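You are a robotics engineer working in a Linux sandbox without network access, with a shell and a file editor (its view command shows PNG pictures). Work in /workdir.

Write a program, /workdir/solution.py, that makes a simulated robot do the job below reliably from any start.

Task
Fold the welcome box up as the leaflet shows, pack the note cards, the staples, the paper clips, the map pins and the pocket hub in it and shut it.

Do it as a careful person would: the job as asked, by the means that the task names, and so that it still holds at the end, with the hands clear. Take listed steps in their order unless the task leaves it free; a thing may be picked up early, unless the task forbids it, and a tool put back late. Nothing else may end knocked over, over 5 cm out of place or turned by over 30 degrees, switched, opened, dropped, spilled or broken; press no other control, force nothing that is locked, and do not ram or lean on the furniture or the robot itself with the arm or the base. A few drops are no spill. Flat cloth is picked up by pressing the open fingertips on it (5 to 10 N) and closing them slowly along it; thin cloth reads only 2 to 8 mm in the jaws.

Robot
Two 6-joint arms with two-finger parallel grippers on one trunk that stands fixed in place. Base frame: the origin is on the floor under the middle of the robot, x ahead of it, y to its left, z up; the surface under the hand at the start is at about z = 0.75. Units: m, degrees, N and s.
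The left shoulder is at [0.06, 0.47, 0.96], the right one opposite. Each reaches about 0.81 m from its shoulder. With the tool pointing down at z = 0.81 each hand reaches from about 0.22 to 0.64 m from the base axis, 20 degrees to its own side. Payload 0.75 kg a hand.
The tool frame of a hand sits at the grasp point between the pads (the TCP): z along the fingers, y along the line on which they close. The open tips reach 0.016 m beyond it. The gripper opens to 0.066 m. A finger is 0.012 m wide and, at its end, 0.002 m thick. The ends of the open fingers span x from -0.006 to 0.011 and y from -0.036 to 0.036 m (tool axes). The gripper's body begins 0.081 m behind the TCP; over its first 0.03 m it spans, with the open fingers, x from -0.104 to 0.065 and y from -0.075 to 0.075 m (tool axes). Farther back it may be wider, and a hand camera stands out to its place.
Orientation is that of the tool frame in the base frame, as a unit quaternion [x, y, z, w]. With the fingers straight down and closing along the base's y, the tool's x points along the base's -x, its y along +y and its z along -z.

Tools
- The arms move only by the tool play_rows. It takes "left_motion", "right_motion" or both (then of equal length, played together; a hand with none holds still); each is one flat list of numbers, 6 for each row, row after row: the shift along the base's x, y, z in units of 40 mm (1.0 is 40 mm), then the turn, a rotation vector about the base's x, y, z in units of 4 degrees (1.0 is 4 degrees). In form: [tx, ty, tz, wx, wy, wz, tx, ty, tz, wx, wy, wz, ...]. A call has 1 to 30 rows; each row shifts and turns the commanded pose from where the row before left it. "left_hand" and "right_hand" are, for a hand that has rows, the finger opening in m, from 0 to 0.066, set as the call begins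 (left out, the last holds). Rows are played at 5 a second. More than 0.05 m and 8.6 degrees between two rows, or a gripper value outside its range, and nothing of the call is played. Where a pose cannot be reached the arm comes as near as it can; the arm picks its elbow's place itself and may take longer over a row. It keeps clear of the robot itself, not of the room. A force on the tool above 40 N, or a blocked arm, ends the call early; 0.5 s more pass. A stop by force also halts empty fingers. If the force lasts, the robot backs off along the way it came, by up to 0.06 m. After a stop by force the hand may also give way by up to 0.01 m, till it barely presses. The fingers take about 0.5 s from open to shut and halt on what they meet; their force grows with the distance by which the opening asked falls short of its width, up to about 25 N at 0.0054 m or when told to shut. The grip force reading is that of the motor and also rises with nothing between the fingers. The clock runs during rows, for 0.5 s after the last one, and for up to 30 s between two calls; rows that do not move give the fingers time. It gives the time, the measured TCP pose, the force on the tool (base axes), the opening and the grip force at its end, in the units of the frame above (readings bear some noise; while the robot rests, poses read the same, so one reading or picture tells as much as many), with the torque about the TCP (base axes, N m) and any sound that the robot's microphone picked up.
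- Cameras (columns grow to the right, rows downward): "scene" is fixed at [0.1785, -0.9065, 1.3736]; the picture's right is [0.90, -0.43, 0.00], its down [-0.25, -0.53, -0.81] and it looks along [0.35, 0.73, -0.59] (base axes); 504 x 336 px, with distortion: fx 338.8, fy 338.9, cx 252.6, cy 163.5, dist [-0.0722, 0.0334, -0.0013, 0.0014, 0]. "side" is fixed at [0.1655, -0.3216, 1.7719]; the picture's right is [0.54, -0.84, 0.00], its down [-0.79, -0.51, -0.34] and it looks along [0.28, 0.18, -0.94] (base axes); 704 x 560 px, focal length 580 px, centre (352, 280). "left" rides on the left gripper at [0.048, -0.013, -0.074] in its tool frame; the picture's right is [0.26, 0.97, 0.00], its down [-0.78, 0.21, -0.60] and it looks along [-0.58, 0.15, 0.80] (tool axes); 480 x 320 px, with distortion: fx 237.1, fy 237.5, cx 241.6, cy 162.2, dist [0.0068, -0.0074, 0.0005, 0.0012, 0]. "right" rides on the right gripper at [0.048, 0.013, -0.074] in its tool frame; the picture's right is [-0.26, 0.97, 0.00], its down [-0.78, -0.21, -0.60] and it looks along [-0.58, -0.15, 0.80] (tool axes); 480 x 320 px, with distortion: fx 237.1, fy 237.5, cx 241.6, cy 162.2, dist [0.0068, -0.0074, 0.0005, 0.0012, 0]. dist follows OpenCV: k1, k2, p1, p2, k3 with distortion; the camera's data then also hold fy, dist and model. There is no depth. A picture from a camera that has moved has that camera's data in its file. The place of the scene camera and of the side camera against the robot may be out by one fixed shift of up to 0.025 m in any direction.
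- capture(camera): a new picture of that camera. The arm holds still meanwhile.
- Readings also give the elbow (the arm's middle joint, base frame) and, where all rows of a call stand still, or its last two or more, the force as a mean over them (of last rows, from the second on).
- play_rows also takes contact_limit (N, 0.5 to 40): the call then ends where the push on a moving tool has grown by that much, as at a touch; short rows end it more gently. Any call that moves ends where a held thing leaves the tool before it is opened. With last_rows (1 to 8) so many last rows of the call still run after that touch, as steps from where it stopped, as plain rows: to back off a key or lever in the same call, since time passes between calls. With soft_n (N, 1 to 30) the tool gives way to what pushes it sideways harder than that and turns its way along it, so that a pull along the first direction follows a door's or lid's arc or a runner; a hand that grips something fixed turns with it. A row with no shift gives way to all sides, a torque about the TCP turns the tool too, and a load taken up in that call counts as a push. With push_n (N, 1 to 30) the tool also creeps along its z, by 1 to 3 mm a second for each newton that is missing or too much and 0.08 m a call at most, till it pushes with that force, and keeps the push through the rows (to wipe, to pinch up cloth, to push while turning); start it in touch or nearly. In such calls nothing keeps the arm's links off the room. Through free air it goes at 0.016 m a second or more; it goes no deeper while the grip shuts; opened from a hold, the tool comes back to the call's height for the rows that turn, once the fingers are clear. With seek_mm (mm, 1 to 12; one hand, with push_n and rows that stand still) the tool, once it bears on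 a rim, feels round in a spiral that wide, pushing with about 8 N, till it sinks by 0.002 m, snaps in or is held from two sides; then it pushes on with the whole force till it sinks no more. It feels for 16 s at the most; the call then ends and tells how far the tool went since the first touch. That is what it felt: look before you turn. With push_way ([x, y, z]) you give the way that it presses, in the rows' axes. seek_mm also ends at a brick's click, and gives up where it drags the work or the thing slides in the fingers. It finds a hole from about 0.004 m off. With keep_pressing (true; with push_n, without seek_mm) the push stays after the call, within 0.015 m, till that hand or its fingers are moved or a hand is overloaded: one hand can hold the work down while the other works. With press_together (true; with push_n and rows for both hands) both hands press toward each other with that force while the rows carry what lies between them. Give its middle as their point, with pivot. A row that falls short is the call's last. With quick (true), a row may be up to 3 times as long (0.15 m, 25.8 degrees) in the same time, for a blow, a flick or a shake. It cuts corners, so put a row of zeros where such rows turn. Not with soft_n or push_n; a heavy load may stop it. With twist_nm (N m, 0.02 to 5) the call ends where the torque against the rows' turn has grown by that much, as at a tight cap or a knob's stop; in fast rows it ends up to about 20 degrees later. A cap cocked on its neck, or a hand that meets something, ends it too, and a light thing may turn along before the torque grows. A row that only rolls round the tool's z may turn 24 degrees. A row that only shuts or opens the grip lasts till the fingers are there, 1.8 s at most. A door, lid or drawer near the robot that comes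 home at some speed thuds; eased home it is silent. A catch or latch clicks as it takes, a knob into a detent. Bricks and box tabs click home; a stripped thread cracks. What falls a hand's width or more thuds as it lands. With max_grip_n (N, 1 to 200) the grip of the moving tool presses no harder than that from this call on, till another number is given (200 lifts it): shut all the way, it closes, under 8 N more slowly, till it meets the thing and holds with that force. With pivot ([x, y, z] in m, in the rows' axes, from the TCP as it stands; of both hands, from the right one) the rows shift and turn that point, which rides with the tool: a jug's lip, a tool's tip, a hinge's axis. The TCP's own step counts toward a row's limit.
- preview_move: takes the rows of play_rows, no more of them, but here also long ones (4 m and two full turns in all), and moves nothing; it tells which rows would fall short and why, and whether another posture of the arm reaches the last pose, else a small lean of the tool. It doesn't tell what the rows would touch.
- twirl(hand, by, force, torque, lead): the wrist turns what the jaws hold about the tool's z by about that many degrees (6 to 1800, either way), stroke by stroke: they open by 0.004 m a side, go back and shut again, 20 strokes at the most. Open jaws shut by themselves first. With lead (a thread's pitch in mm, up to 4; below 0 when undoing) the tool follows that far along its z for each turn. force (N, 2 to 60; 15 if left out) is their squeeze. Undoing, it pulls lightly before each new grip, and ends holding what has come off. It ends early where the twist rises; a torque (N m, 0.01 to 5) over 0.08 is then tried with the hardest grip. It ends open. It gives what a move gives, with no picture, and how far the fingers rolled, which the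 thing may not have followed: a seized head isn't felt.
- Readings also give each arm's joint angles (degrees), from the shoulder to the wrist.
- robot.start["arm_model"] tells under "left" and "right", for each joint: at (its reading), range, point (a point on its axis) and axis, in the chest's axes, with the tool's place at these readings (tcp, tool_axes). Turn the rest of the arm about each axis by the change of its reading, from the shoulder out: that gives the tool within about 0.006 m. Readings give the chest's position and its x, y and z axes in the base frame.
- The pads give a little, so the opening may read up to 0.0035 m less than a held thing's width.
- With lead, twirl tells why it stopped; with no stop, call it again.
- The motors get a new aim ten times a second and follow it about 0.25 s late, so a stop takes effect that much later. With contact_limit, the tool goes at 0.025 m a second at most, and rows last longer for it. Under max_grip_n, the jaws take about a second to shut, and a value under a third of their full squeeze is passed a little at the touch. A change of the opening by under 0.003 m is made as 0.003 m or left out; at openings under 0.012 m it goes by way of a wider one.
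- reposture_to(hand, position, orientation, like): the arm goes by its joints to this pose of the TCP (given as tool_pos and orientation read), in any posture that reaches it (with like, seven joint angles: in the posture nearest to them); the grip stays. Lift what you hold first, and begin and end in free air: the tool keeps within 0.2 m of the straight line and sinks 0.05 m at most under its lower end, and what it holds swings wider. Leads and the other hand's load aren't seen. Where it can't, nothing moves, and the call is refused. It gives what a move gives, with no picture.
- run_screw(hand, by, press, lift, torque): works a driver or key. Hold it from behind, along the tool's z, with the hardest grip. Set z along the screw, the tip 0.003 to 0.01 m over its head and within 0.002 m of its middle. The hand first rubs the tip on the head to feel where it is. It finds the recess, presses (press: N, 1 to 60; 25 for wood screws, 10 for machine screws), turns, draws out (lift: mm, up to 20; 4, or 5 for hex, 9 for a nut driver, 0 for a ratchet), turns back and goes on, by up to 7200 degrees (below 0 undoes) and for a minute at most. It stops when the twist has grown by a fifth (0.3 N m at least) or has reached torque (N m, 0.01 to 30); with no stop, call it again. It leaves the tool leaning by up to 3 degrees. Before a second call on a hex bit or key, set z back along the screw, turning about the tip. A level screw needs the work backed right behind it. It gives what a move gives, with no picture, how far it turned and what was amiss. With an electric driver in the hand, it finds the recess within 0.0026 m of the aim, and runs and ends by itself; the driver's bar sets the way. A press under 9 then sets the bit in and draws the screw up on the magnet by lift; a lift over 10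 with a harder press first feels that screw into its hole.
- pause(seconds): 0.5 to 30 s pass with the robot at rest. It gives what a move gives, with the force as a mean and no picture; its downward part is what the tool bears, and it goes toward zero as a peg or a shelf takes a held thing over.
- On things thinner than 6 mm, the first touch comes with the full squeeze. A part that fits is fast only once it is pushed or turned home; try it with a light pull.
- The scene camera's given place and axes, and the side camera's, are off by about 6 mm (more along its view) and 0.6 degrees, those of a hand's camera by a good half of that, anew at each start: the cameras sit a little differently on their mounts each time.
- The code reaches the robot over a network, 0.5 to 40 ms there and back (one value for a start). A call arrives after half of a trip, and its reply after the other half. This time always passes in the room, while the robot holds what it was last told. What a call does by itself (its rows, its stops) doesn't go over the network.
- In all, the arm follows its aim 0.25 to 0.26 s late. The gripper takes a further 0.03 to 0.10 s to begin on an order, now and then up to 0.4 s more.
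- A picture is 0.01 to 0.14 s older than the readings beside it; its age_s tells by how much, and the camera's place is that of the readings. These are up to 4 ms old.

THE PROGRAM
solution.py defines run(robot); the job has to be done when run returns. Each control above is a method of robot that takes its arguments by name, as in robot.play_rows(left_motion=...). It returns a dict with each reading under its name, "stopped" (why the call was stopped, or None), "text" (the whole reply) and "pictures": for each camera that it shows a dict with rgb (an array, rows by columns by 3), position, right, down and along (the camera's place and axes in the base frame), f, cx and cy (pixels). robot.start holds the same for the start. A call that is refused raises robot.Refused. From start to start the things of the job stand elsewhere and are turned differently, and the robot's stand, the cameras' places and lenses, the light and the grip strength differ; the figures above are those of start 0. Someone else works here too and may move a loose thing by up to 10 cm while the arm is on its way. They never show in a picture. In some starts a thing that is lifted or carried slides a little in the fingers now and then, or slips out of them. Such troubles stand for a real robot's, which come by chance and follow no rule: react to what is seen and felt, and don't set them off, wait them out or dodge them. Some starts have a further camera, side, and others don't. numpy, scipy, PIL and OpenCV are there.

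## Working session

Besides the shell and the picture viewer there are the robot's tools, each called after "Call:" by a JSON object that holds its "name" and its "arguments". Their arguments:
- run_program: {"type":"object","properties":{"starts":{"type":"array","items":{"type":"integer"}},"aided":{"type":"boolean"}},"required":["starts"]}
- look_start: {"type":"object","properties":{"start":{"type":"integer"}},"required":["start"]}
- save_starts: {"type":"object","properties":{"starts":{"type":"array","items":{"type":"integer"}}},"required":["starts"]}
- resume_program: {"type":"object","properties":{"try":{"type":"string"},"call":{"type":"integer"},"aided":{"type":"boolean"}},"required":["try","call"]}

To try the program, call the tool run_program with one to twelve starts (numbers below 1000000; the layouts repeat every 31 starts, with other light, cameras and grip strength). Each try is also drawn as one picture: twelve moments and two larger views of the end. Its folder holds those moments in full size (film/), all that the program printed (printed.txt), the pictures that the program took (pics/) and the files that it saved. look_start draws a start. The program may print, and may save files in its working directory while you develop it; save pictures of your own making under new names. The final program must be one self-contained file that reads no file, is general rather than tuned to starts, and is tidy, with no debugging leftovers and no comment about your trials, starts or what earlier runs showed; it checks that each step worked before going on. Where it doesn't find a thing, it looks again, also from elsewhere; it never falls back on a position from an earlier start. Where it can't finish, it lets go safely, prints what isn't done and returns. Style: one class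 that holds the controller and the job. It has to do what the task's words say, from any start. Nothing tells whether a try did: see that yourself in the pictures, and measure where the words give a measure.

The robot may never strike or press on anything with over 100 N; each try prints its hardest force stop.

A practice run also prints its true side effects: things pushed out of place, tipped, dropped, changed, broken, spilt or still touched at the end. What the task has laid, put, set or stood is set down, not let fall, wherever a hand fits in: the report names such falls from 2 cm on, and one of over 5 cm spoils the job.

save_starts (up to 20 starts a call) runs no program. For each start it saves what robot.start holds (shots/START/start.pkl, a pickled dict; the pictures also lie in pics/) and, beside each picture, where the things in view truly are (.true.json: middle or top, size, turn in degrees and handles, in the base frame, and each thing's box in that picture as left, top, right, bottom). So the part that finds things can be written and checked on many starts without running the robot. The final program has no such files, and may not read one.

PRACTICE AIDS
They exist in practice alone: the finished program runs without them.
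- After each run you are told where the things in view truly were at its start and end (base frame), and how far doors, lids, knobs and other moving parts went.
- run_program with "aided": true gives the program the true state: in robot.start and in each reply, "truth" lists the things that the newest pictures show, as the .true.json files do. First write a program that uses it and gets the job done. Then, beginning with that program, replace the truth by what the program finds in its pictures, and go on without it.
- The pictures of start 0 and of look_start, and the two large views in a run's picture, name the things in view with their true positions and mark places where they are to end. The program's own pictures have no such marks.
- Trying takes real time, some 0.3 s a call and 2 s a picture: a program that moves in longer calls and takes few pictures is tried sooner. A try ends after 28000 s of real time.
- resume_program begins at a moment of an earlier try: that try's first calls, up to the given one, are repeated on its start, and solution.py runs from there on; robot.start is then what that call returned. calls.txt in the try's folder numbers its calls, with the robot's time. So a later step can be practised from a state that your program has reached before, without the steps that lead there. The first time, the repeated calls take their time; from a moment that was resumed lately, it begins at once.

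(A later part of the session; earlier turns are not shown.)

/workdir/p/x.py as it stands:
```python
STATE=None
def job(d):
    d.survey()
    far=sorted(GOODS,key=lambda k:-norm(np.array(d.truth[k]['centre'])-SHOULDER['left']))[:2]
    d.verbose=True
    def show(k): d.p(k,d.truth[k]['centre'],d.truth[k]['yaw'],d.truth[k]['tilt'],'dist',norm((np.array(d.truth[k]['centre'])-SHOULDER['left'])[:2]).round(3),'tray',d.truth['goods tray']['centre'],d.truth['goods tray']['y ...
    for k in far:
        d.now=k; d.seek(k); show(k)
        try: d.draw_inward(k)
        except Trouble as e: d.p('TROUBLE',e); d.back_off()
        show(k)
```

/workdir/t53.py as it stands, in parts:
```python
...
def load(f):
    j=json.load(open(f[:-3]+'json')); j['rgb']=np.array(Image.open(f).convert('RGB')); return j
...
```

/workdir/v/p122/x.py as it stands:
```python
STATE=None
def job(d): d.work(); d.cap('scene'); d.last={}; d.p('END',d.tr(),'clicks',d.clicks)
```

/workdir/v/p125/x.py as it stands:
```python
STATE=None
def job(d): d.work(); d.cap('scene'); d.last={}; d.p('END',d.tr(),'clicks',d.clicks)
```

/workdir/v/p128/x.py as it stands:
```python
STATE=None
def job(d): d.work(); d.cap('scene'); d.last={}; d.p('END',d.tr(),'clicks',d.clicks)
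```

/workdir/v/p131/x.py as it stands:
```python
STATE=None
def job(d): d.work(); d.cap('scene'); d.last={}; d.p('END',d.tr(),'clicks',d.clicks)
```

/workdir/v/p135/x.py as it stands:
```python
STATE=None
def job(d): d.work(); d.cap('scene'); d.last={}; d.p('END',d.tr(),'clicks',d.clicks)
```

Call:
{"name": "run_program", "arguments": {"starts": [360,352,23,1], "aided": true}}

```text
start 360: the program ran to its end; ended at 190 s after 73 calls; force stops 0; side effects: none; picture: runs/137_start360/film.png
truly, at the start (base frame, m): welcome box middle [0.393, -0.211, 0.751], turned -173.0 degrees; note cards middle [0.71, 0.206, 0.763], turned -55.0 degrees; welcome box inside top [0.393, -0.212, 0.753], turned -173.0 degrees; staples middle [0.622, 0.185, 0.762], turned 30.0 degrees; paper clips middle [0.658, 0.13, 0.764], turned 35.0 degrees; map pins middle [0.537, 0.138, 0.764], turned 28.0 degrees; pocket hub middle [0.574, 0.081, 0.762], turned 34.0 degrees; welcome box right front ear middle [0.256, -0.118, 0.751], turned to -0.0 degrees (shut 90.0, open 0.0); welcome box wall top middle [0.377, -0.078, 0.751], turned to -0.0 degrees (shut 90.0, open 0.0); welcome box inner wall middle [0.374, -0.052, 0.751], turned to -0.0 degrees (shut 90.0, open 0.0); welcome box front wall middle [0.381, -0.105, 0.751], turned to -0.0 degrees (shut 90.0, open 0.0); welcome box right side middle [0.268, -0.225, 0.751], turned to 0.0 degrees (shut 90.0, open 0.0); welcome box left front ear middle [0.505, -0.089, 0.751], turned to -0.0 degrees (shut 90.0, open 0.0); welcome box right back ear middle [0.28, -0.33, 0.751], turned to 0.0 degrees (shut 90.0, open 0.0); welcome box back wall middle [0.405, -0.316, 0.751], turned to -0.0 degrees (shut 90.0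, open 0.0); welcome box left side middle [0.518, -0.196, 0.751], turned to 0.0 degrees (shut 90.0, open 0.0)
truly, at the end (base frame, m): welcome box middle [0.393, -0.211, 0.751], turned -173.0 degrees; note cards middle [0.682, 0.193, 0.763], turned -55.0 degrees; welcome box inside top [0.393, -0.212, 0.753], turned -173.0 degrees; staples middle [0.614, 0.185, 0.762], turned 35.0 degrees; paper clips middle [0.627, 0.15, 0.764], turned 35.0 degrees; map pins middle [0.537, 0.138, 0.764], turned 28.0 degrees; pocket hub middle [0.574, 0.081, 0.762], turned 34.0 degrees; goods tray middle [0.626, 0.155, 0.754], turned -58.0 degrees; welcome box right lid wing middle [0.302, -0.432, 0.751], turned to 0.0 degrees (shut 90.0, open 0.0); welcome box lid middle [0.417, -0.415, 0.751], turned to 0.0 degrees (shut 90.0, open 0.0); welcome box right back ear middle [0.28, -0.33, 0.751], turned to 0.0 degrees (shut 90.0, open 0.0); welcome box lid flap middle [0.428, -0.511, 0.751], turned to 0.0 degrees (shut 90.0, open 0.0); welcome box back wall middle [0.405, -0.316, 0.751], turned to -0.0 degrees (shut 90.0, open 0.0); welcome box left lid wing middle [0.532, -0.405, 0.751], turned to 0.0 degrees (shut 90.0, open 0.0); welcome box right side middle [0.268, -0.225, 0.751], turned to 0.0 degrees (shut 90.0, open 0.0); welcome box left back ear middle [0.53, -0.3, 0.751], turned to 0.0 degrees (shut 90.0, open 0.0)
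truly, parts that move: welcome box right front ear turns from 90 (shut) to 0 (open) degrees: -0 at the start, -0 to -0 on the way, -0 at the end; welcome box wall top turns from 90 (shut) to 0 (open) degrees: -0 at the start, -0 to -0 on the way, -0 at the end; welcome box inner wall turns from 90 (shut) to 0 (open) degrees: -0 at the start, -0 to -0 on the way, -0 at the end; welcome box front wall turns from 90 (shut) to 0 (open) degrees: -0 at the start, -0 to -0 on the way, -0 at the end; welcome box right side turns from 90 (shut) to 0 (open) degrees: 0 at the start, 0 to 0 on the way, 0 at the end; welcome box left front ear turns from 90 (shut) to 0 (open) degrees: -0 at the start, -0 to -0 on the way, -0 at the end; welcome box right back ear turns from 90 (shut) to 0 (open) degrees: 0 at the start, 0 to 0 on the way, 0 at the end; welcome box back wall turns from 90 (shut) to 0 (open) degrees: -0 at the start, -0 to -0 on the way, -0 at the end

start 352: the program ran to its end; ended at 207 s after 89 calls; force stops 0; side effects: none; picture: runs/137_start352/film.png
truly, at the start (base frame, m): welcome box middle [0.484, -0.318, 0.751], turned 31.0 degrees; note cards middle [0.48, 0.163, 0.763], turned 78.0 degrees; welcome box inside top [0.483, -0.317, 0.753], turned 31.0 degrees; staples middle [0.556, 0.114, 0.762], turned 163.0 degrees; paper clips middle [0.571, 0.178, 0.764], turned 168.0 degrees; map pins middle [0.648, 0.084, 0.764], turned 161.0 degrees; pocket hub middle [0.664, 0.151, 0.762], turned 167.0 degrees; welcome box left lid wing middle [0.278, -0.196, 0.751], turned to 0.0 degrees (shut 90.0, open 0.0); welcome box lid flap middle [0.331, -0.058, 0.751], turned to 0.0 degrees (shut 90.0, open 0.0); welcome box lid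 middle [0.379, -0.14, 0.751], turned to -0.0 degrees (shut 90.0, open 0.0); welcome box left back ear middle [0.323, -0.291, 0.751], turned to 0.0 degrees (shut 90.0, open 0.0); welcome box back wall middle [0.431, -0.227, 0.751], turned to -0.0 degrees (shut 90.0, open 0.0); welcome box right lid wing middle [0.477, -0.079, 0.751], turned to 0.0 degrees (shut 90.0, open 0.0); welcome box right back ear middle [0.539, -0.164, 0.751], turned to 0.0 degrees (shut 90.0, open 0.0); welcome box left side middle [0.376, -0.382, 0.751], turned to 0.0 degrees (shut 90.0, open 0.0)
truly, at the end (base frame, m): welcome box middle [0.484, -0.318, 0.751], turned 31.0 degrees; note cards middle [0.48, 0.163, 0.763], turned 78.0 degrees; welcome box inside top [0.483, -0.317, 0.753], turned 31.0 degrees; staples middle [0.556, 0.114, 0.762], turned 163.0 degrees; paper clips middle [0.551, 0.181, 0.764], turned 155.0 degrees; map pins middle [0.612, 0.102, 0.764], turned 167.0 degrees; pocket hub middle [0.596, 0.142, 0.762], turned 166.0 degrees; welcome box left side middle [0.376, -0.382, 0.751], turned to 0.0 degrees (shut 90.0, open 0.0); welcome box left front ear middle [0.431, -0.474, 0.751], turned to -0.0 degrees (shut 90.0, open 0.0); welcome box left back ear middle [0.323, -0.291, 0.751], turned to 0.0 degrees (shut 90.0, open 0.0); welcome box right lid wing middle [0.477, -0.079, 0.751], turned to 0.0 degrees (shut 90.0, open 0.0); welcome box lid flap middle [0.331, -0.058, 0.751], turned to 0.0 degrees (shut 90.0, open 0.0); goods tray middle [0.575, 0.137, 0.754], turned 75.0 degrees; welcome box front wall middle [0.538, -0.409, 0.751], turned to -0.0 degrees (shut 90.0, open 0.0); welcome box back wall middle [0.431, -0.227, 0.751], turned to -0.0 degrees (shut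 90.0, open 0.0); welcome box wall top middle [0.552, -0.433, 0.751], turned to -0.0 degrees (shut 90.0, open 0.0)
truly, parts that move: welcome box left lid wing turns from 90 (shut) to 0 (open) degrees: 0 at the start, 0 to 0 on the way, 0 at the end; welcome box lid flap turns from 90 (shut) to 0 (open) degrees: 0 at the start, 0 to 0 on the way, 0 at the end; welcome box lid turns from 90 (shut) to 0 (open) degrees: -0 at the start, -0 to -0 on the way, -0 at the end; welcome box left back ear turns from 90 (shut) to 0 (open) degrees: 0 at the start, 0 to 0 on the way, 0 at the end; welcome box back wall turns from 90 (shut) to 0 (open) degrees: -0 at the start, -0 to -0 on the way, -0 at the end; welcome box right lid wing turns from 90 (shut) to 0 (open) degrees: 0 at the start, 0 to 0 on the way, 0 at the end; welcome box right back ear turns from 90 (shut) to 0 (open) degrees: 0 at the start, 0 to 0 on the way, 0 at the end; welcome box left side turns from 90 (shut) to 0 (open) degrees: 0 at the start, 0 to 0 on the way, 0 at the end

start 23: the program ran to its end; ended at 177 s after 65 calls; force stops 0; side effects: none; picture: runs/137_start23/film.png
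truly, at the start (base frame, m): welcome box middle [0.477, -0.179, 0.751], turned 155.0 degrees; note cards middle [0.661, 0.174, 0.763], turned -80.0 degrees; welcome box inside top [0.476, -0.181, 0.753], turned 155.0 degrees; staples middle [0.572, 0.192, 0.762], turned 5.0 degrees; paper clips middle [0.582, 0.126, 0.764], turned 10.0 degrees; map pins middle [0.476, 0.184, 0.764], turned 3.0 degrees; pocket hub middle [0.485, 0.117, 0.762], turned 9.0 degrees; welcome box right side middle [0.363, -0.126, 0.751], turned to 0.0 degrees (shut 90.0, open 0.0); welcome box right front ear middle [0.408, -0.029, 0.751], turned to -0.0 degrees (shut 90.0, open 0.0); welcome box right back ear middle [0.319, -0.222, 0.751], turned to 0.0 degrees (shut 90.0, open 0.0); welcome box front wall middle [0.522, -0.083, 0.751], turned to -0.0 degrees (shut 90.0, open 0.0); welcome box wall top middle [0.533, -0.058, 0.751], turned to -0.0 degrees (shut 90.0, open 0.0); welcome box inner wall middle [0.544, -0.034, 0.751], turned to -0.0 degrees (shut 90.0, open 0.0); welcome box back wall middle [0.433, -0.275, 0.751], turned to -0.0 degrees (shut 90.0, open 0.0); welcome box right lid wing middle [0.284, -0.321, 0.751], turned to 0.0 degrees (shut 90.0, open 0.0); goods tray middle [0.564, 0.162, 0.754], turned -83.0 degrees
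truly, at the end (base frame, m): welcome box middle [0.477, -0.179, 0.751], turned 155.0 degrees; note cards middle [0.626, 0.203, 0.763], turned -81.0 degrees; welcome box inside top [0.476, -0.181, 0.753], turned 155.0 degrees; staples middle [0.567, 0.19, 0.762], turned 8.0 degrees; paper clips middle [0.582, 0.126, 0.764], turned 10.0 degrees; map pins middle [0.476, 0.184, 0.764], turned 3.0 degrees; pocket hub middle [0.485, 0.117, 0.762], turned 9.0 degrees; goods tray middle [0.564, 0.162, 0.754], turned -83.0 degrees; welcome box lid flap middle [0.35, -0.453, 0.751], turned to 0.0 degrees (shut 90.0, open 0.0); welcome box lid middle [0.39, -0.366, 0.751], turned to 0.0 degrees (shut 90.0, open 0.0); welcome box right lid wing middle [0.284, -0.321, 0.751], turned to 0.0 degrees (shut 90.0, open 0.0); welcome box inner wall middle [0.544, -0.034, 0.751], turned to -0.0 degrees (shut 90.0, open 0.0); welcome box left lid wing middle [0.494, -0.418, 0.751], turned to 0.0 degrees (shut 90.0, open 0.0); welcome box wall top middle [0.533, -0.058, 0.751], turned to -0.0 degrees (shut 90.0, open 0.0); welcome box back wall middle [0.433, -0.275, 0.751], turned to -0.0 degrees (shut 90.0, open 0.0); welcome box right front ear middle [0.408, -0.029, 0.751], turned to -0.0 degrees (shut 90.0, open 0.0)
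truly, parts that move: welcome box right side turns from 90 (shut) to 0 (open) degrees: 0 at the start, 0 to 0 on the way, 0 at the end; welcome box right front ear turns from 90 (shut) to 0 (open) degrees: -0 at the start, -0 to -0 on the way, -0 at the end; welcome box right back ear turns from 90 (shut) to 0 (open) degrees: 0 at the start, 0 to 0 on the way, 0 at the end; welcome box front wall turns from 90 (shut) to 0 (open) degrees: -0 at the start, -0 to -0 on the way, -0 at the end; welcome box wall top turns from 90 (shut) to 0 (open) degrees: -0 at the start, -0 to -0 on the way, -0 at the end; welcome box inner wall turns from 90 (shut) to 0 (open) degrees: -0 at the start, -0 to -0 on the way, -0 at the end; welcome box back wall turns from 90 (shut) to 0 (open) degrees: -0 at the start, -0 to -0 on the way, -0 at the end; welcome box right lid wing turns from 90 (shut) to 0 (open) degrees: 0 at the start, 0 to 0 on the way, 0 at the end

start 1: the program ran to its end; ended at 169 s after 63 calls; force stops 0; side effects: none; picture: runs/137_start1/film.png
truly, at the start (base frame, m): welcome box middle [0.381, -0.199, 0.751], turned 158.0 degrees; note cards middle [0.443, 0.074, 0.763], turned 122.0 degrees; welcome box inside top [0.38, -0.201, 0.753], turned 158.0 degrees; staples middle [0.532, 0.092, 0.762], turned -153.0 degrees; paper clips middle [0.498, 0.148, 0.764], turned -148.0 degrees; map pins middle [0.618, 0.136, 0.764], turned -155.0 degrees; pocket hub middle [0.583, 0.194, 0.762], turned -149.0 degrees; welcome box back wall middle [0.342, -0.297, 0.751], turned to -0.0 degrees (shut 90.0, open 0.0); welcome box front wall middle [0.421, -0.101, 0.751], turned to -0.0 degrees (shut 90.0, open 0.0); welcome box right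 side middle [0.264, -0.152, 0.751], turned to 0.0 degrees (shut 90.0, open 0.0); welcome box left side middle [0.498, -0.246, 0.751], turned to 0.0 degrees (shut 90.0, open 0.0); welcome box wall top middle [0.431, -0.076, 0.751], turned to -0.0 degrees (shut 90.0, open 0.0); welcome box right back ear middle [0.225, -0.25, 0.751], turned to 0.0 degrees (shut 90.0, open 0.0); welcome box right front ear middle [0.305, -0.053, 0.751], turned to -0.0 degrees (shut 90.0, open 0.0); welcome box inner wall middle [0.441, -0.051, 0.751], turned to -0.0 degrees (shut 90.0, open 0.0); welcome box left back ear middle [0.458, -0.344, 0.751], turned to 0.0 degrees (shut 90.0, open 0.0)
truly, at the end (base frame, m): welcome box middle [0.381, -0.199, 0.751], turned 158.0 degrees; note cards middle [0.443, 0.074, 0.763], turned 122.0 degrees; welcome box inside top [0.38, -0.201, 0.753], turned 158.0 degrees; staples middle [0.532, 0.092, 0.762], turned -153.0 degrees; paper clips middle [0.498, 0.148, 0.764], turned -148.0 degrees; map pins middle [0.586, 0.136, 0.764], turned -154.0 degrees; pocket hub middle [0.583, 0.194, 0.762], turned -149.0 degrees; goods tray middle [0.529, 0.122, 0.754], turned 119.0 degrees; welcome box lid middle [0.304, -0.39, 0.751], turned to -0.0 degrees (shut 90.0, open 0.0); welcome box lid flap middle [0.268, -0.48, 0.751], turned to 0.0 degrees (shut 90.0, open 0.0); welcome box left lid wing middle [0.41, -0.436, 0.751], turned to 0.0 degrees (shut 90.0, open 0.0); welcome box back wall middle [0.342, -0.297, 0.751], turned to -0.0 degrees (shut 90.0, open 0.0); welcome box inner wall middle [0.441, -0.051, 0.751], turned to -0.0 degrees (shut 90.0, open 0.0); welcome box left back ear middle [0.458, -0.344, 0.751], turned to 0.0 degrees (shut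 90.0, open 0.0); welcome box right lid wing middle [0.196, -0.35, 0.751], turned to 0.0 degrees (shut 90.0, open 0.0); welcome box wall top middle [0.431, -0.076, 0.751], turned to -0.0 degrees (shut 90.0, open 0.0)
truly, parts that move: welcome box back wall turns from 90 (shut) to 0 (open) degrees: -0 at the start, -0 to -0 on the way, -0 at the end; welcome box front wall turns from 90 (shut) to 0 (open) degrees: -0 at the start, -0 to -0 on the way, -0 at the end; welcome box right side turns from 90 (shut) to 0 (open) degrees: 0 at the start, 0 to 0 on the way, 0 at the end; welcome box left side turns from 90 (shut) to 0 (open) degrees: 0 at the start, 0 to 0 on the way, 0 at the end; welcome box wall top turns from 90 (shut) to 0 (open) degrees: -0 at the start, -0 to -0 on the way, -0 at the end; welcome box right back ear turns from 90 (shut) to 0 (open) degrees: 0 at the start, 0 to 0 on the way, 0 at the end; welcome box right front ear turns from 90 (shut) to 0 (open) degrees: -0 at the start, -0 to -0 on the way, -0 at the end; welcome box inner wall turns from 90 (shut) to 0 (open) degrees: -0 at the start, -0 to -0 on the way, -0 at the end
```

```bash
cd /workdir; for s in 360 352 23 1; do echo == $s; sed -n '/surveyed/,$p' runs/137_start$s/out.txt | cut -c1-170; done
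```

```text
== 360
MARK surveyed 49 t 156.3
51 spot nc 0.56 10.5 -15.4 0.9 
53 spot nc 0.57 -1.7 2.7 -0.1 
note cards [0.71, 0.206, 0.763] -55.0 0 dist 0.702 tray [0.626, 0.155, 0.754] -58.0
 58 pressed e 0 -2 1 F 5 -2 4 op 20.1 0 @ 0.393 -0.211 187 
 59 drawn e -7 -10 1 F -7 2 4 op 20.1 0 @ 0.393 -0.211 187 
62 spot nc 0.62 -0.9 2.2 0.9 
note cards [0.681, 0.193, 0.763] -56.0 0 dist 0.68 tray [0.626, 0.155, 0.754] -58.0
64 spot pc 0.70 -0.6 1.0 -0.1 
paper clips [0.658, 0.13, 0.764] 35.0 0 dist 0.688 tray [0.626, 0.155, 0.754] -58.0
 69 pressed e 1 -1 1 F 2 -1 5 op 20.1 0 @ 0.393 -0.211 187 
 70 drawn e -4 -2 1 F -4 3 4 op 20.1 0 @ 0.393 -0.211 187 
73 spot pc 0.66 -0.2 1.8 -0.1 
paper clips [0.627, 0.15, 0.764] 35.0 0 dist 0.651 tray [0.626, 0.155, 0.754] -58.0
real 222 cpu 35 sim 189.9 calls 73
== 352
MARK surveyed 45 t 143.4
47 spot mp 0.73 -3.5 2.4 -2.3 
49 spot mp 0.80 -1.6 1.7 -0.3 
map pins [0.648, 0.084, 0.764] 161.0 0 dist 0.703 tray [0.575, 0.137, 0.754] 75.0
 54 pressed e 0 0 -2 F 0 0 6 op 19.6 0 @ 0.484 -0.318 31 
 55 drawn e -1 -2 -2 F 3 -6 4 op 19.6 0 @ 0.484 -0.318 31 
58 spot mp 0.82 -1.9 0.9 0.7 
60 spot mp 0.79 -1.9 0.9 1.7 
map pins [0.614, 0.106, 0.764] 160.0 0 dist 0.663 tray [0.575, 0.137, 0.754] 75.0
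62 spot ph 0.70 -4.2 1.2 -2.3 
pocket hub [0.664, 0.151, 0.762] 167.0 0 dist 0.683 tray [0.575, 0.137, 0.754] 75.0
 67 pressed e -4 -1 -2 F 1 1 4 op 20.4 0 @ 0.484 -0.318 31 
 68 drawn e 0 -1 -2 F 5 -5 4 op 20.4 0 @ 0.484 -0.318 31 
71 spot ph 0.38 False 
73 spot ph 0.36 False 
75 spot ph 0.39 False 
77 spot ph 0.08 False 
79 spot ph 0.32 False 
81 spot ph 0.41 False 
83 spot ph 0.46 False 
85 spot ph 0.45 False 
87 spot ph 0.18 False 
89 spot ph 0.55 False 
89 TROUBLE the pocket hub can't be found draw_inward/seek
pocket hub [0.596, 0.142, 0.762] 166.0 0 dist 0.628 tray [0.575, 0.137, 0.754] 75.0
real 234 cpu 36 sim 206.8 calls 89
== 23
MARK surveyed 48 t 151.7
50 spot nc 0.65 10.1 3.4 -2.4 
52 spot nc 0.72 1.3 1.8 -0.4 
note cards [0.661, 0.174, 0.763] -80.0 0 dist 0.67 tray [0.564, 0.162, 0.754] -83.0
 57 pressed e 0 0 1 F -6 0 6 op 19.8 0 @ 0.477 -0.179 155 
 58 drawn e -1 -8 1 F -6 -1 5 op 19.7 0 @ 0.477 -0.179 155 
61 spot nc 0.67 1.0 2.5 0.6 
63 spot nc 0.72 1.2 1.6 0.6 
note cards [0.626, 0.203, 0.763] -81.0 0 dist 0.626 tray [0.564, 0.162, 0.754] -83.0
65 spot pc 0.74 1.4 0.7 -0.4 
paper clips [0.582, 0.126, 0.764] 10.0 0 dist 0.625 tray [0.564, 0.162, 0.754] -83.0
65 TROUBLE the paper clips can't be reached draw_inward
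paper clips [0.582, 0.126, 0.764] 10.0 0 dist 0.625 tray [0.564, 0.162, 0.754] -83.0
real 206 cpu 33 sim 177.3 calls 65
== 1
MARK surveyed 48 t 146.6
50 spot mp 0.79 1.6 1.4 -0.1 
52 spot mp 0.83 3.4 2.3 0.9 
map pins [0.618, 0.136, 0.764] -155.0 0 dist 0.65 tray [0.529, 0.122, 0.754] 119.0
 57 pressed e 1 2 0 F 1 0 4 op 19.6 0 @ 0.381 -0.199 158 
 58 drawn e -3 -9 0 F -6 0 4 op 19.6 0 @ 0.381 -0.199 158 
61 spot mp 0.82 -0.9 2.7 -0.1 
map pins [0.586, 0.136, 0.764] -154.0 0 dist 0.623 tray [0.529, 0.122, 0.754] 119.0
63 spot s 0.74 -0.0 1.4 -0.1 
staples [0.532, 0.092, 0.762] -153.0 0 dist 0.605 tray [0.529, 0.122, 0.754] 119.0
63 TROUBLE the staples can't be reached draw_inward
staples [0.532, 0.092, 0.762] -153.0 0 dist 0.605 tray [0.529, 0.122, 0.754] 119.0
real 196 cpu 30 sim 169.4 calls 63
```

```bash
cd /workdir; cat t36.py; grep -n "def find_good" -A50 p/1see.py; python3 - <<'E'
import pickle,cv2,numpy as np
L=pickle.load(open('runs/137_start352/log.pkl','rb'))
ims=[l['pic']['rgb'] for l in L if l['tag'] in('62','71','73','89')]
cv2.imwrite('v/a.png',np.vstack([np.hstack(ims[:2]),np.hstack(ims[2:])])[...,::-1])
E
```

```text
import pickle,sys,cv2,numpy as np
from solution import *
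L=pickle.load(open(f'runs/{sys.argv[1]}/log.pkl','rb'))
ims=[]
for e in L:
    if e['tag'] in sys.argv[2:]:
        v=view_of(e['pic']); im=np.uint8(v.rgb.clip(0,255))[...,::-1].copy()
        for name,near,reach,P in e.get('spots',[])[:1]:
            v.pose=P; f=find_good(v,GOODS[name],near,reach)
            for T,c in((near,(255,0,0)),(f.pose,(0,0,255))):
                s=np.array(GOODS[name].size)
                px=project(v,apply(T,np.array([(-.5,-.5,1),(.5,-.5,1),(.5,.5,1),(-.5,.5,1)])*s))
                for p in px: cv2.circle(im,tuple(int(x) for x in p),3,c,1)
            cv2.putText(im,f"{e['tag']} {name} {f.score:.2f}",(5,15),0,.5,(0,0,255))
        ims.append(im)
while len(ims)%2: ims.append(0*ims[0])
cv2.imwrite('v/a.png',np.vstack([np.hstack(ims[i:i+2]) for i in range(0,len(ims),2)]))
205:def find_good(view, colour, size, near, reach):
206-    """Looks for a block's edges and colour within reach of a level pose; gives a score up to 1 and the block's pose."""
207-    logs, match = looks_like(view, colour)
208-
209-    def best_shift(frame, reach, cell):
210-        def flat(image, z):
211-            onto = view.K @ (inverse(view.pose) @ frame)[:3] @ [[0, cell, -n * cell], [cell, 0, -n * cell], [0, 0, z], [0, 0, 1]]
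212-            return cv2.warpPerspective(image, onto, (2 * n + 1,) * 2, flags=cv2.INTER_LINEAR | cv2.WARP_INVERSE_MAP, borderValue=[np.nan] * 3)
213-
214-        def edges(image, axis):
215-            order, piece = 1 - 2 * axis, round(0.008 / cell) * 2 + 1
216-            slope = norm(cv2.blur(np.nan_to_num(np.gradient(image, axis=axis)), (piece, 1)[::order]), axis=2)
217-            return cv2.blur(slope / (slope + 0.1), (max(1, 2 * halves[1 - axis] - piece), 1)[::order])
218-
219-        n, halves, score = int((reach + size[0] / 2) / cell), [round(side / 2 / cell) for side in size[:2]], 0
220-        top, foot, eye = flat(logs, size[2]), flat(logs, 0), apply(inverse(frame), view.pose[:3, 3])
221-        for axis, half in enumerate(halves):
222-            upper, lower = edges(top, axis), edges(foot, axis)
223-            for side in (1, -1):
224-                shows = np.expand_dims(np.clip((side * (eye[axis] - np.arange(-n, n + 1) * cell) - half * cell) / 0.04, 0, 0.5), 1 - axis)
225-                score = score + np.roll(upper + shows * (lower - upper), -side * half, axis) / 4
226-        if colour is None:  # it hardly shows on the tray but for a light line of print
227-            line = cv2.blur(np.nan_to_num(top.mean(2)), (round(0.004 / cell) + 1, round(0.006 / cell) * 2 + 1))
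228-            line = np.maximum(0, line - np.max([np.roll(line, round(aside / cell), 1) for aside in (-0.011, -0.006, 0.006, 0.011)], 0))
229-            score = 0.9 * score + 0.4 * np.min([np.roll(line / (line + 0.1), round(along / cell), 0) for along in (-0.01, 0, 0.01)], 0)
230-        fill = cv2.blur(np.nan_to_num(flat(match, size[2])), (2 * halves[1] - 3, 2 * halves[0] - 3))
231-        score *= np.minimum(1, fill / 0.62)
232-        score -= 0.03 * np.add.outer(*[(np.arange(-n, n + 1) * cell / reach) ** 2] * 2)
233-        return Rec(score=score.max(), pose=frame @ pose((*(np.array(np.unravel_index(score.argmax(), score.shape)) - n) * cell, 0)))
234-
235-    for turns, cell in ((range(-90, 90, 4), 0.002), (range(-4, 5), 0.001)):
236-        found = max((best_shift(near @ pose(R=rot_z(turn)), reach, cell) for turn in rad(turns)), key=lambda found: found.score)
237-        near, reach = found.pose, 0.008
238-    return found
239-
240-
241-LINE, RIM, STEP, GROOVE = range(4)
242-WEIGHT = np.array([1, 1, 0.45, 0.6])
243-PANELS = blank_panels()
244-EDGES = blank_edges()
245-DOWN = axes((0, 0, -1), (0, 1, 0))
246-SIGHT = pose((0.048, 0, -0.074), rot_y(rad(-18)))  # the middle of what a hand's camera sees past the fingers
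247-CORNERS = np.array([(0.0078, y, TIP) for y in (-0.0333, 0.0333)])
```

View /workdir/v/a.png

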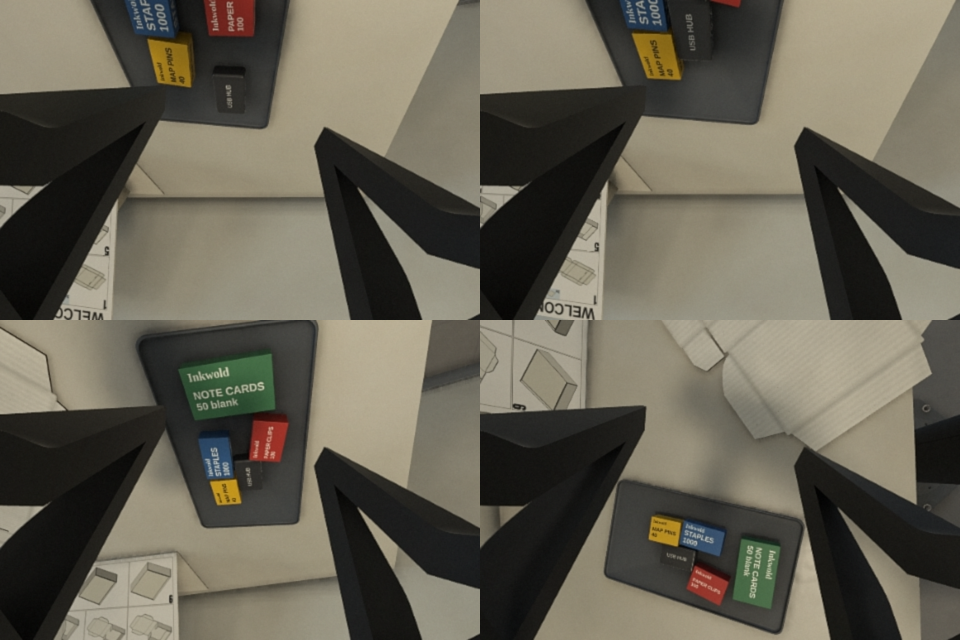

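```bash
cd /workdir; cp v/xfull.py p/x.py; ./mk; OMP_NUM_THREADS=1 timeout 570 python3 m1.py > v/mock137.txt; grep -c . v/mock137.txt; grep -c FAIL v/mock137.txt; sed 's/ .*|B / /' v/mock137.txt | cut -c1-190
```

```text
31
0
0:(35,-19,152) l9 pins38/0 |M l3 ples18/0 |S >(36,-7,184) l6 lips18/0 |P l4 ards29/0 |N >(32,-7,184) l7  hub29/0 |P r11 |L T1493 cpu15
1:(38,-20,158) >(34,-8,206) l7 pins29/9 |M l2 ples10/10 |S l2 lips10/0 |P l3 ards29/0 |N l4  hub29/0 |P >(32,-11,174) r8 |L T1483 cpu16
2:(46,-25,168) l14 pins38/0 |M l8 ples18/0 |S >(33,-13,184) l18 lips18/9 |P l12 ards29/0 |N l27  hub38/7 |P r8 |L T1458 cpu17
3:(40,-19,154) l5 pins38/0 |M l2 ples10/0 |S >(38,-1,170) l4 lips18/0 |P l3 ards10/0 |N l11  hub38/0 |P r8 |L T1443 cpu16
4:(36,-10,137) l2 pins29/0 |M l1 ples0/0 |S l6 lips18/9 |P l3 ards18/0 |N l10  hub29/9 |P r8 |L T1409 cpu15
5:(36,-21,160) l11 pins29/0 |M l2 ples10/0 |S >(33,-9,184) l6 lips18/9 |P l5 ards18/9 |N >(31,-6,176) l8  hub29/0 |P r9 |L T1475 cpu15
6:(34,-10,184) l5 pins29/0 |M l3 ples10/0 |S l9 lips18/9 |P l4 ards29/0 |N >(35,-4,184) l6  hub29/0 |P r9 |L T1459 cpu20
7:(45,-20,160) l8 pins38/0 |M l3 ples18/0 |S >(33,-5,176) l3 lips18/0 |P l2 ards18/0 |N l6  hub29/9 |P r8 |L T1459 cpu13
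8:(52,-32,163) r7 pins10/10 |M r18 ples18/9 |S lips0/0 r2 lips0/0 |P l18 ards38/7 |N r2  hub10/0 |P >(39,-23,195) >(34,-20,347) l9 |L T1538 cpu310
9:(34,-22,194) l4 pins38/0 |M l2 ples18/0 |S >(34,-7,178) l5 lips18/0 |P l4 ards29/0 |N >(32,-4,178) l6  hub38/0 |P r8 |L T1490 cpu13
10:(38,-21,179) l8 pins29/0 |M l2 ples18/0 |S >(38,-3,171) l7 lips18/9 |P l3 ards18/0 |N l11  hub29/9 |P r8 |L T1446 cpu14
11:(48,-32,31) l13 pins38/0 |M l2 ples18/0 |S >(39,-2,167) l7 lips18/9 |P l3 ards18/0 |N >(35,-2,175) l7  hub38/0 |P r8 |L T1498 cpu25
12:(45,-13,150) l2 pins29/0 |M l2 ples0/0 |S l2 lips10/10 |P l2 ards10/0 |N l6  hub29/9 |P >(38,2,182) r8 |L T1424 cpu18
13:(41,-25,183) l9 pins38/0 |M l5 ples18/0 |S >(33,-10,183) l5 lips18/9 |P l5 ards29/0 |N l11  hub38/7 |P r8 |L T1471 cpu14
14:(39,-19,155) l2 pins29/0 |M l1 ples0/0 |S l2 lips18/0 |P l3 ards18/0 |N l6  hub29/9 |P r8 |L T1408 cpu13
15:(35,-9,181) l2 pins10/0 |M l2 ples0/0 |S l7 lips18/9 |P l4 ards18/0 |N >(36,0,173) l3  hub29/0 |P r9 |L T1456 cpu17
16:(39,-14,178) l6 pins29/0 |M l2 ples18/0 |S >(37,-5,186) l2 lips18/0 |P l9 ards29/9 |N l10  hub29/9 |P r8 |L T1478 cpu20
17:(42,-27,352) >(43,-0,176) l3 pins18/0 |M l2 ples0/0 |S l7 lips18/9 |P l3 ards29/0 |N >(39,-0,184) l5  hub29/0 |P r9 |L T1436 cpu22
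18:(34,-16,182) >(35,-4,190) l3 pins18/0 |M l1 ples0/0 |S l2 lips10/0 |P l3 ards10/10 |N l6  hub29/0 |P >(37,-7,182) r9 |L T1456 cpu17
19:(39,-21,187) l4 pins29/0 |M l4 ples18/9 |S lips7/38 l10 lips18/9 |P l13 ards38/7 |N  hub0/29 >(38,-3,195) l4  hub29/0 |P >(38,-3,179) r8 |L T1567 cpu24
20:(48,-19,179) >(39,-7,179) l5 pins38/0 |M l1 ples10/0 |S >(36,-7,187) l5 lips18/0 |P l4 ards29/0 |N l12  hub38/0 |P r8 |L T1470 cpu18
21:(47,-24,194) l4 pins29/0 |M l2 ples10/0 |S >(37,-6,186) l5 lips18/0 |P l4 ards29/0 |N >(35,-6,202) l5  hub29/0 |P >(37,-6,186) r9 |L T1557 cpu21
22:(48,-19,180) >(41,-7,172) l7 pins29/0 |M l3 ples10/0 |S >(38,-10,180) l25 lips18/9 |P l7 ards38/0 |N >(39,-13,196) r23  hub38/7 |P >(39,-10,180) r9 |L T1558 cpu25
23:(48,-18,155) l4 pins29/0 |M l2 ples10/0 |S l13 lips18/0 |P l13 ards38/7 |N >(34,-3,179) l5  hub29/0 |P r8 |L T1448 cpu15
24:(37,-8,187) l3 pins10/0 |M l2 ples0/0 |S l3 lips18/0 |P l3 ards10/0 |N l9  hub29/9 |P r9 |L T1411 cpu15
25:(40,-27,195) >(36,-9,163) l11 pins29/0 |M l2 ples10/0 |S >(31,-9,179) l4 lips18/0 |P r16 ards38/0 |N l13  hub29/9 |P r8 |L T1493 cpu16
26:(42,-14,164) >(42,-2,180) l5 pins18/0 |M l2 ples0/0 |S l7 lips18/9 |P l3 ards29/0 |N >(40,1,188) l4  hub29/0 |P r9 |L T1455 cpu13
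27:(40,-24,192) l10 pins38/0 |M l3 ples18/0 |S >(32,-9,184) l3 lips18/0 |P l4 ards29/0 |N l12  hub38/0 |P r9 |L T1488 cpu12
28:(37,-16,183) l10 pins38/0 |M l3 ples18/0 |S >(35,-7,191) l3 lips18/0 |P l4 ards18/0 |N l9  hub29/9 |P >(38,-7,183) r9 |L T1499 cpu16
29:(41,-18,160) >(35,-9,168) l5 pins29/0 |M l3 ples10/0 |S >(33,-9,184) l6 lips18/0 |P l8 ards18/9 |N l16  hub38/0 |P r9 |L T1461 cpu14
30:(33,-7,180) l4 pins18/0 |M l3 ples0/0 |S l7 lips18/9 |P l4 ards29/0 |N >(41,2,188) l4  hub29/0 |P r9 |L T1445 cpu16
```

```bash
cd /workdir; ./fin; cp solution.py v/clean138.py; rm -rf v/p138; cp -r p v/p138; diff v/clean135.py solution.py; python3 -m pyflakes solution.py 2>/dev/null
```

```text
1951 lines; >120: 0 >140: 0
1682c1682
<         self.let_go(hand)
---
>         self.let_go(hand, 0.025)
1684a1685,1690
>     def seat_lid(self, way):
>         """Presses the lid flush, now that the back wall is free to lean as it will."""
>         self.move(way.hand, *[self.straddle(way, -0.022, z, 1, 0.03) for z in (0.075, 0.052)], speed=0.04, opening=0.03)
>         self.press(way.hand, 7)
>         self.let_go(way.hand)
> 
1704a1711
>         self.seat_lid(way.tuck)
1833a1841,1853
>     def draw_inward(self, name):
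>         """Draws one of the goods that lies too far off for a grip toward the tray's middle, pressing on its top."""
>         top = apply(self.goods[name], self.size[name] * (0, 0, 1))
>         slide = 0.04 * unit((self.tray[:3, 3] - top) * (1, 1, 0))
>         way = self.best(self.holds_at([apply(inverse(self.place), top)]),
>                         lambda hold, s: pose(s * slide) @ self.over(hold, 0.012), [[0], [1]], 0.02)
>         if not way or norm(top - SHOULDER[way.hand]) < 0.65:
>             raise RuntimeError(f"the {name} can't be reached")
>         self.hold_down(way, 5)
>         self.move(way.hand, pose(slide) @ way.down, speed=0.03)
>         self.let_go(way.hand)
>         self.seek(name)
> 
1839c1859,1860
<             if all(norm(T[:3, 3] - there[:3, 3]) > 0.065 for other, there in self.goods.items() if other != name):
---
>             free = all(norm(T[:3, 3] - there[:3, 3]) > 0.065 for other, there in self.goods.items() if other != name)
>             if grips := free and self.packing_grips(name, T):
1841c1862
<                           for grip, berth in product(self.packing_grips(name, T), self.berths(name))]
---
>                           for grip, berth in product(grips, self.berths(name))]
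1845,1850c1866,1870
<         way = spots and self.carry_way(name, self.grips(self.goods[name],
<                                                         range(0, 360, 90 if self.size[name][0] < 0.06 else 180), 42),
<                                        [(cost - min(costs), T) for cost, T in zip(costs, spots)])
<         if not way:
<             raise RuntimeError(f"the {name} can't be reached")
<         self.carry(name, way)
---
>         grips = self.grips(self.goods[name], range(0, 360, 90 if self.size[name][0] < 0.06 else 180), 42)
>         if way := spots and self.carry_way(name, grips, [(cost - min(costs), T) for cost, T in zip(costs, spots)]):
>             self.carry(name, way)
>         else:
>             self.draw_inward(name)
```

Call:
{"name": "run_program", "arguments": {"starts": [391,383,395,374,380,389,402,394,397,372,385,401]}}

```text
start 391: the program ran to its end; ended at 2218 s after 1062 calls; force stops 0; side effects: none; picture: runs/138_start391/film.png
truly, at the start (base frame, m): welcome box middle [0.393, -0.21, 0.751], turned -173.0 degrees; note cards middle [0.71, 0.207, 0.763], turned -55.0 degrees; welcome box inside top [0.393, -0.212, 0.753], turned -173.0 degrees; staples middle [0.622, 0.185, 0.762], turned 30.0 degrees; paper clips middle [0.658, 0.13, 0.764], turned 35.0 degrees; map pins middle [0.537, 0.138, 0.764], turned 28.0 degrees; pocket hub middle [0.574, 0.081, 0.762], turned 34.0 degrees; welcome box left side middle [0.518, -0.196, 0.751], turned to 0.0 degrees (shut 90.0, open 0.0); welcome box back wall middle [0.405, -0.315, 0.751], turned to -0.0 degrees (shut 90.0, open 0.0); welcome box front wall middle [0.381, -0.105, 0.751], turned to -0.0 degrees (shut 90.0, open 0.0); welcome box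 left back ear middle [0.53, -0.3, 0.751], turned to 0.0 degrees (shut 90.0, open 0.0); welcome box wall top middle [0.377, -0.078, 0.751], turned to -0.0 degrees (shut 90.0, open 0.0); welcome box left front ear middle [0.505, -0.089, 0.751], turned to -0.0 degrees (shut 90.0, open 0.0); welcome box right side middle [0.268, -0.225, 0.751], turned to 0.0 degrees (shut 90.0, open 0.0); welcome box inner wall middle [0.374, -0.051, 0.751], turned to -0.0 degrees (shut 90.0, open 0.0); welcome box right back ear middle [0.281, -0.329, 0.751], turned to 0.0 degrees (shut 90.0, open 0.0)
truly, at the end (base frame, m): welcome box middle [0.391, -0.031, 0.751], turned -173.0 degrees; note cards middle [0.392, -0.046, 0.762], turned -85.0 degrees; welcome box inside top [0.391, -0.033, 0.753], turned -173.0 degrees; staples middle [0.334, -0.009, 0.761], turned -83.0 degrees; paper clips middle [0.443, 0.0, 0.763], turned -84.0 degrees; map pins middle [0.342, -0.077, 0.763], turned -83.0 degrees; pocket hub middle [0.444, -0.06, 0.761], turned -83.0 degrees; welcome box back wall middle [0.401, -0.113, 0.776], turned to 87.6 degrees (shut 90.0, open 0.0); box leaflet middle [0.69, -0.362, 0.883], turned -94.0 degrees; welcome box left back ear middle [0.474, -0.1, 0.776], turned to 89.7 degrees (shut 90.0, open 0.0); welcome box wall top middle [0.381, 0.047, 0.799], turned to 91.9 degrees (shut 90.0, open 0.0); welcome box front wall middle [0.381, 0.05, 0.776], turned to 89.4 degrees (shut 90.0, open 0.0); welcome box right lid wing middle [0.297, -0.047, 0.778], turned to 96.7 degrees (shut 90.0, open 0.0); welcome box inner wall middle [0.382, 0.043, 0.776], turned to 87.2 degrees (shut 90.0, open 0.0); welcome box lid middle [0.392, -0.038, 0.797], turned to 94.6 degrees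 (shut 90.0, open 0.0); welcome box right side middle [0.291, -0.043, 0.776], turned to 91.6 degrees (shut 90.0, open 0.0)
truly, parts that move: welcome box left side turns from 90 (shut) to 0 (open) degrees: 0 at the start, 0 to 155.9 on the way, 89.6 at the end; welcome box back wall turns from 90 (shut) to 0 (open) degrees: -0 at the start, -2 to 90.6 on the way, 87.6 at the end; welcome box front wall turns from 90 (shut) to 0 (open) degrees: -0 at the start, -2.4 to 90.9 on the way, 89.4 at the end; welcome box left back ear turns from 90 (shut) to 0 (open) degrees: 0 at the start, -65.1 to 155.2 on the way, 89.7 at the end; welcome box wall top turns from 90 (shut) to 0 (open) degrees: -0 at the start, -0.1 to 98.4 on the way, 91.9 at the end; welcome box left front ear turns from 90 (shut) to 0 (open) degrees: -0 at the start, -65.1 to 147 on the way, 89.6 at the end; welcome box right side turns from 90 (shut) to 0 (open) degrees: 0 at the start, 0 to 152.3 on the way, 91.6 at the end; welcome box inner wall turns from 90 (shut) to 0 (open) degrees: -0 at the start, -0.8 to 110.1 on the way, 87.2 at the end

start 383: the program ran to its end; ended at 2140 s after 1041 calls; force stops 1, the hardest at 40 N; side effects: none; picture: runs/138_start383/film.png
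truly, at the start (base frame, m): welcome box middle [0.484, -0.318, 0.751], turned 31.0 degrees; note cards middle [0.48, 0.163, 0.763], turned 78.0 degrees; welcome box inside top [0.483, -0.317, 0.753], turned 31.0 degrees; staples middle [0.556, 0.113, 0.762], turned 163.0 degrees; paper clips middle [0.571, 0.178, 0.764], turned 168.0 degrees; map pins middle [0.648, 0.084, 0.764], turned 161.0 degrees; pocket hub middle [0.664, 0.15, 0.762], turned 167.0 degrees; welcome box lid middle [0.379, -0.14, 0.751], turned to -0.0 degrees (shut 90.0, open 0.0); welcome box left lid wing middle [0.278, -0.196, 0.751], turned to 0.0 degrees (shut 90.0, open 0.0); welcome box lid flap middle [0.331, -0.058, 0.751], turned to 0.0 degrees (shut 90.0, open 0.0); welcome box back wall middle [0.43, -0.227, 0.751], turned to -0.0 degrees (shut 90.0, open 0.0); welcome box left back ear middle [0.323, -0.291, 0.751], turned to 0.0 degrees (shut 90.0, open 0.0); welcome box right lid wing middle [0.477, -0.079, 0.751], turned to 0.0 degrees (shut 90.0, open 0.0); welcome box right back ear middle [0.539, -0.164, 0.751], turned to 0.0 degrees (shut 90.0, open 0.0); goods tray middle [0.575, 0.137, 0.754], turned 75.0 degrees; welcome box left side middle [0.376, -0.382, 0.751], turned to 0.0 degrees (shut 90.0, open 0.0)
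truly, at the end (base frame, m): welcome box middle [0.419, -0.053, 0.751], turned -168.0 degrees; note cards middle [0.418, -0.066, 0.762], turned 101.0 degrees; welcome box inside top [0.42, -0.055, 0.753], turned -168.0 degrees; staples middle [0.36, -0.04, 0.761], turned 100.0 degrees; paper clips middle [0.467, -0.017, 0.763], turned 103.0 degrees; map pins middle [0.375, -0.104, 0.763], turned 101.0 degrees; pocket hub middle [0.48, -0.081, 0.761], turned 102.0 degrees; welcome box right back ear middle [0.363, -0.145, 0.775], turned to 89.5 degrees (shut 90.0, open 0.0); welcome box back wall middle [0.436, -0.134, 0.776], turned to 87.6 degrees (shut 90.0, open 0.0); welcome box right lid wing middle [0.327, -0.077, 0.778], turned to 95.1 degrees (shut 90.0, open 0.0); welcome box right side middle [0.32, -0.073, 0.776], turned to 91.6 degrees (shut 90.0, open 0.0); welcome box left back ear middle [0.507, -0.115, 0.775], turned to 89.5 degrees (shut 90.0, open 0.0); welcome box lid middle [0.421, -0.06, 0.796], turned to 94.9 degrees (shut 90.0, open 0.0); goods tray middle [0.575, 0.137, 0.754], turned 75.0 degrees; welcome box wall top middle [0.404, 0.024, 0.8], turned to 90.3 degrees (shut 90.0, open 0.0)
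truly, parts that move: welcome box lid turns from 90 (shut) to 0 (open) degrees: -0 at the start, -1.5 to 94.9 on the way, 94.9 at the end; welcome box left lid wing turns from 90 (shut) to 0 (open) degrees: 0 at the start, 0 to 162.2 on the way, 96.2 at the end; welcome box lid flap turns from 90 (shut) to 0 (open) degrees: 0 at the start, 0 to 118 on the way, 84.8 at the end; welcome box back wall turns from 90 (shut) to 0 (open) degrees: -0 at the start, -2.1 to 90.6 on the way, 87.6 at the end; welcome box left back ear turns from 90 (shut) to 0 (open) degrees: 0 at the start, -63.3 to 153.6 on the way, 89.5 at the end; welcome box right lid wing turns from 90 (shut) to 0 (open) degrees: 0 at the start, 0 to 161.5 on the way, 95.1 at the end; welcome box right back ear turns from 90 (shut) to 0 (open) degrees: 0 at the start, -75.3 to 155.1 on the way, 89.5 at the end; welcome box left side turns from 90 (shut) to 0 (open) degrees: 0 at the start, 0 to 155.7 on the way, 91.4 at the end

start 395: the program ran to its end; ended at 2137 s after 1041 calls; force stops 0; side effects: none; picture: runs/138_start395/film.png
truly, at the start (base frame, m): welcome box middle [0.477, -0.179, 0.751], turned 155.0 degrees; note cards middle [0.661, 0.174, 0.763], turned -80.0 degrees; welcome box inside top [0.476, -0.181, 0.753], turned 155.0 degrees; staples middle [0.572, 0.192, 0.762], turned 5.0 degrees; paper clips middle [0.582, 0.126, 0.764], turned 10.0 degrees; map pins middle [0.475, 0.185, 0.764], turned 3.0 degrees; pocket hub middle [0.485, 0.117, 0.762], turned 9.0 degrees; welcome box right side middle [0.363, -0.126, 0.751], turned to 0.0 degrees (shut 90.0, open 0.0); welcome box right back ear middle [0.319, -0.222, 0.751], turned to 0.0 degrees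 (shut 90.0, open 0.0); welcome box right front ear middle [0.408, -0.029, 0.751], turned to -0.0 degrees (shut 90.0, open 0.0); goods tray middle [0.564, 0.163, 0.754], turned -83.0 degrees; welcome box back wall middle [0.433, -0.275, 0.751], turned to -0.0 degrees (shut 90.0, open 0.0); welcome box front wall middle [0.522, -0.083, 0.751], turned to -0.0 degrees (shut 90.0, open 0.0); welcome box right lid wing middle [0.284, -0.32, 0.751], turned to 0.0 degrees (shut 90.0, open 0.0); welcome box wall top middle [0.533, -0.058, 0.751], turned to -0.0 degrees (shut 90.0, open 0.0); welcome box inner wall middle [0.544, -0.034, 0.751], turned to -0.0 degrees (shut 90.0, open 0.0)
truly, at the end (base frame, m): welcome box middle [0.359, -0.041, 0.751], turned -173.0 degrees; note cards middle [0.359, -0.049, 0.762], turned -85.0 degrees; welcome box inside top [0.359, -0.042, 0.753], turned -173.0 degrees; staples middle [0.298, -0.027, 0.761], turned -84.0 degrees; paper clips middle [0.408, -0.007, 0.763], turned -83.0 degrees; map pins middle [0.31, -0.086, 0.763], turned -82.0 degrees; pocket hub middle [0.418, -0.069, 0.761], turned -83.0 degrees; welcome box right back ear middle [0.295, -0.128, 0.775], turned to 89.5 degrees (shut 90.0, open 0.0); welcome box back wall middle [0.369, -0.123, 0.776], turned to 87.4 degrees (shut 90.0, open 0.0); welcome box left back ear middle [0.442, -0.109, 0.775], turned to 89.4 degrees (shut 90.0, open 0.0); goods tray middle [0.564, 0.163, 0.754], turned -83.0 degrees; welcome box lid middle [0.36, -0.048, 0.8], turned to 92.5 degrees (shut 90.0, open 0.0); welcome box right lid wing middle [0.266, -0.056, 0.781], turned to 98.5 degrees (shut 90.0, open 0.0); welcome box wall top middle [0.349, 0.037, 0.799], turned to 94.4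 degrees (shut 90.0, open 0.0); welcome box right side middle [0.259, -0.053, 0.776], turned to 91.6 degrees (shut 90.0, open 0.0); welcome box front wall middle [0.349, 0.041, 0.776], turned to 89.4 degrees (shut 90.0, open 0.0)
truly, parts that move: welcome box right side turns from 90 (shut) to 0 (open) degrees: 0 at the start, 0 to 153.2 on the way, 91.6 at the end; welcome box right back ear turns from 90 (shut) to 0 (open) degrees: 0 at the start, -54.1 to 154.8 on the way, 89.5 at the end; welcome box right front ear turns from 90 (shut) to 0 (open) degrees: -0 at the start, -54.2 to 147.4 on the way, 89.6 at the end; welcome box back wall turns from 90 (shut) to 0 (open) degrees: -0 at the start, -1 to 90.6 on the way, 87.4 at the end; welcome box front wall turns from 90 (shut) to 0 (open) degrees: -0 at the start, -3.5 to 90.8 on the way, 89.4 at the end; welcome box right lid wing turns from 90 (shut) to 0 (open) degrees: 0 at the start, 0 to 165.5 on the way, 98.5 at the end; welcome box wall top turns from 90 (shut) to 0 (open) degrees: -0 at the start, -0.1 to 98.7 on the way, 94.4 at the end; welcome box inner wall turns from 90 (shut) to 0 (open) degrees: -0 at the start, -0 to 109.5 on the way, 84.8 at the end

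start 374: the program ran to its end; ended at 2244 s after 1032 calls; force stops 0; side effects: none; picture: runs/138_start374/film.png
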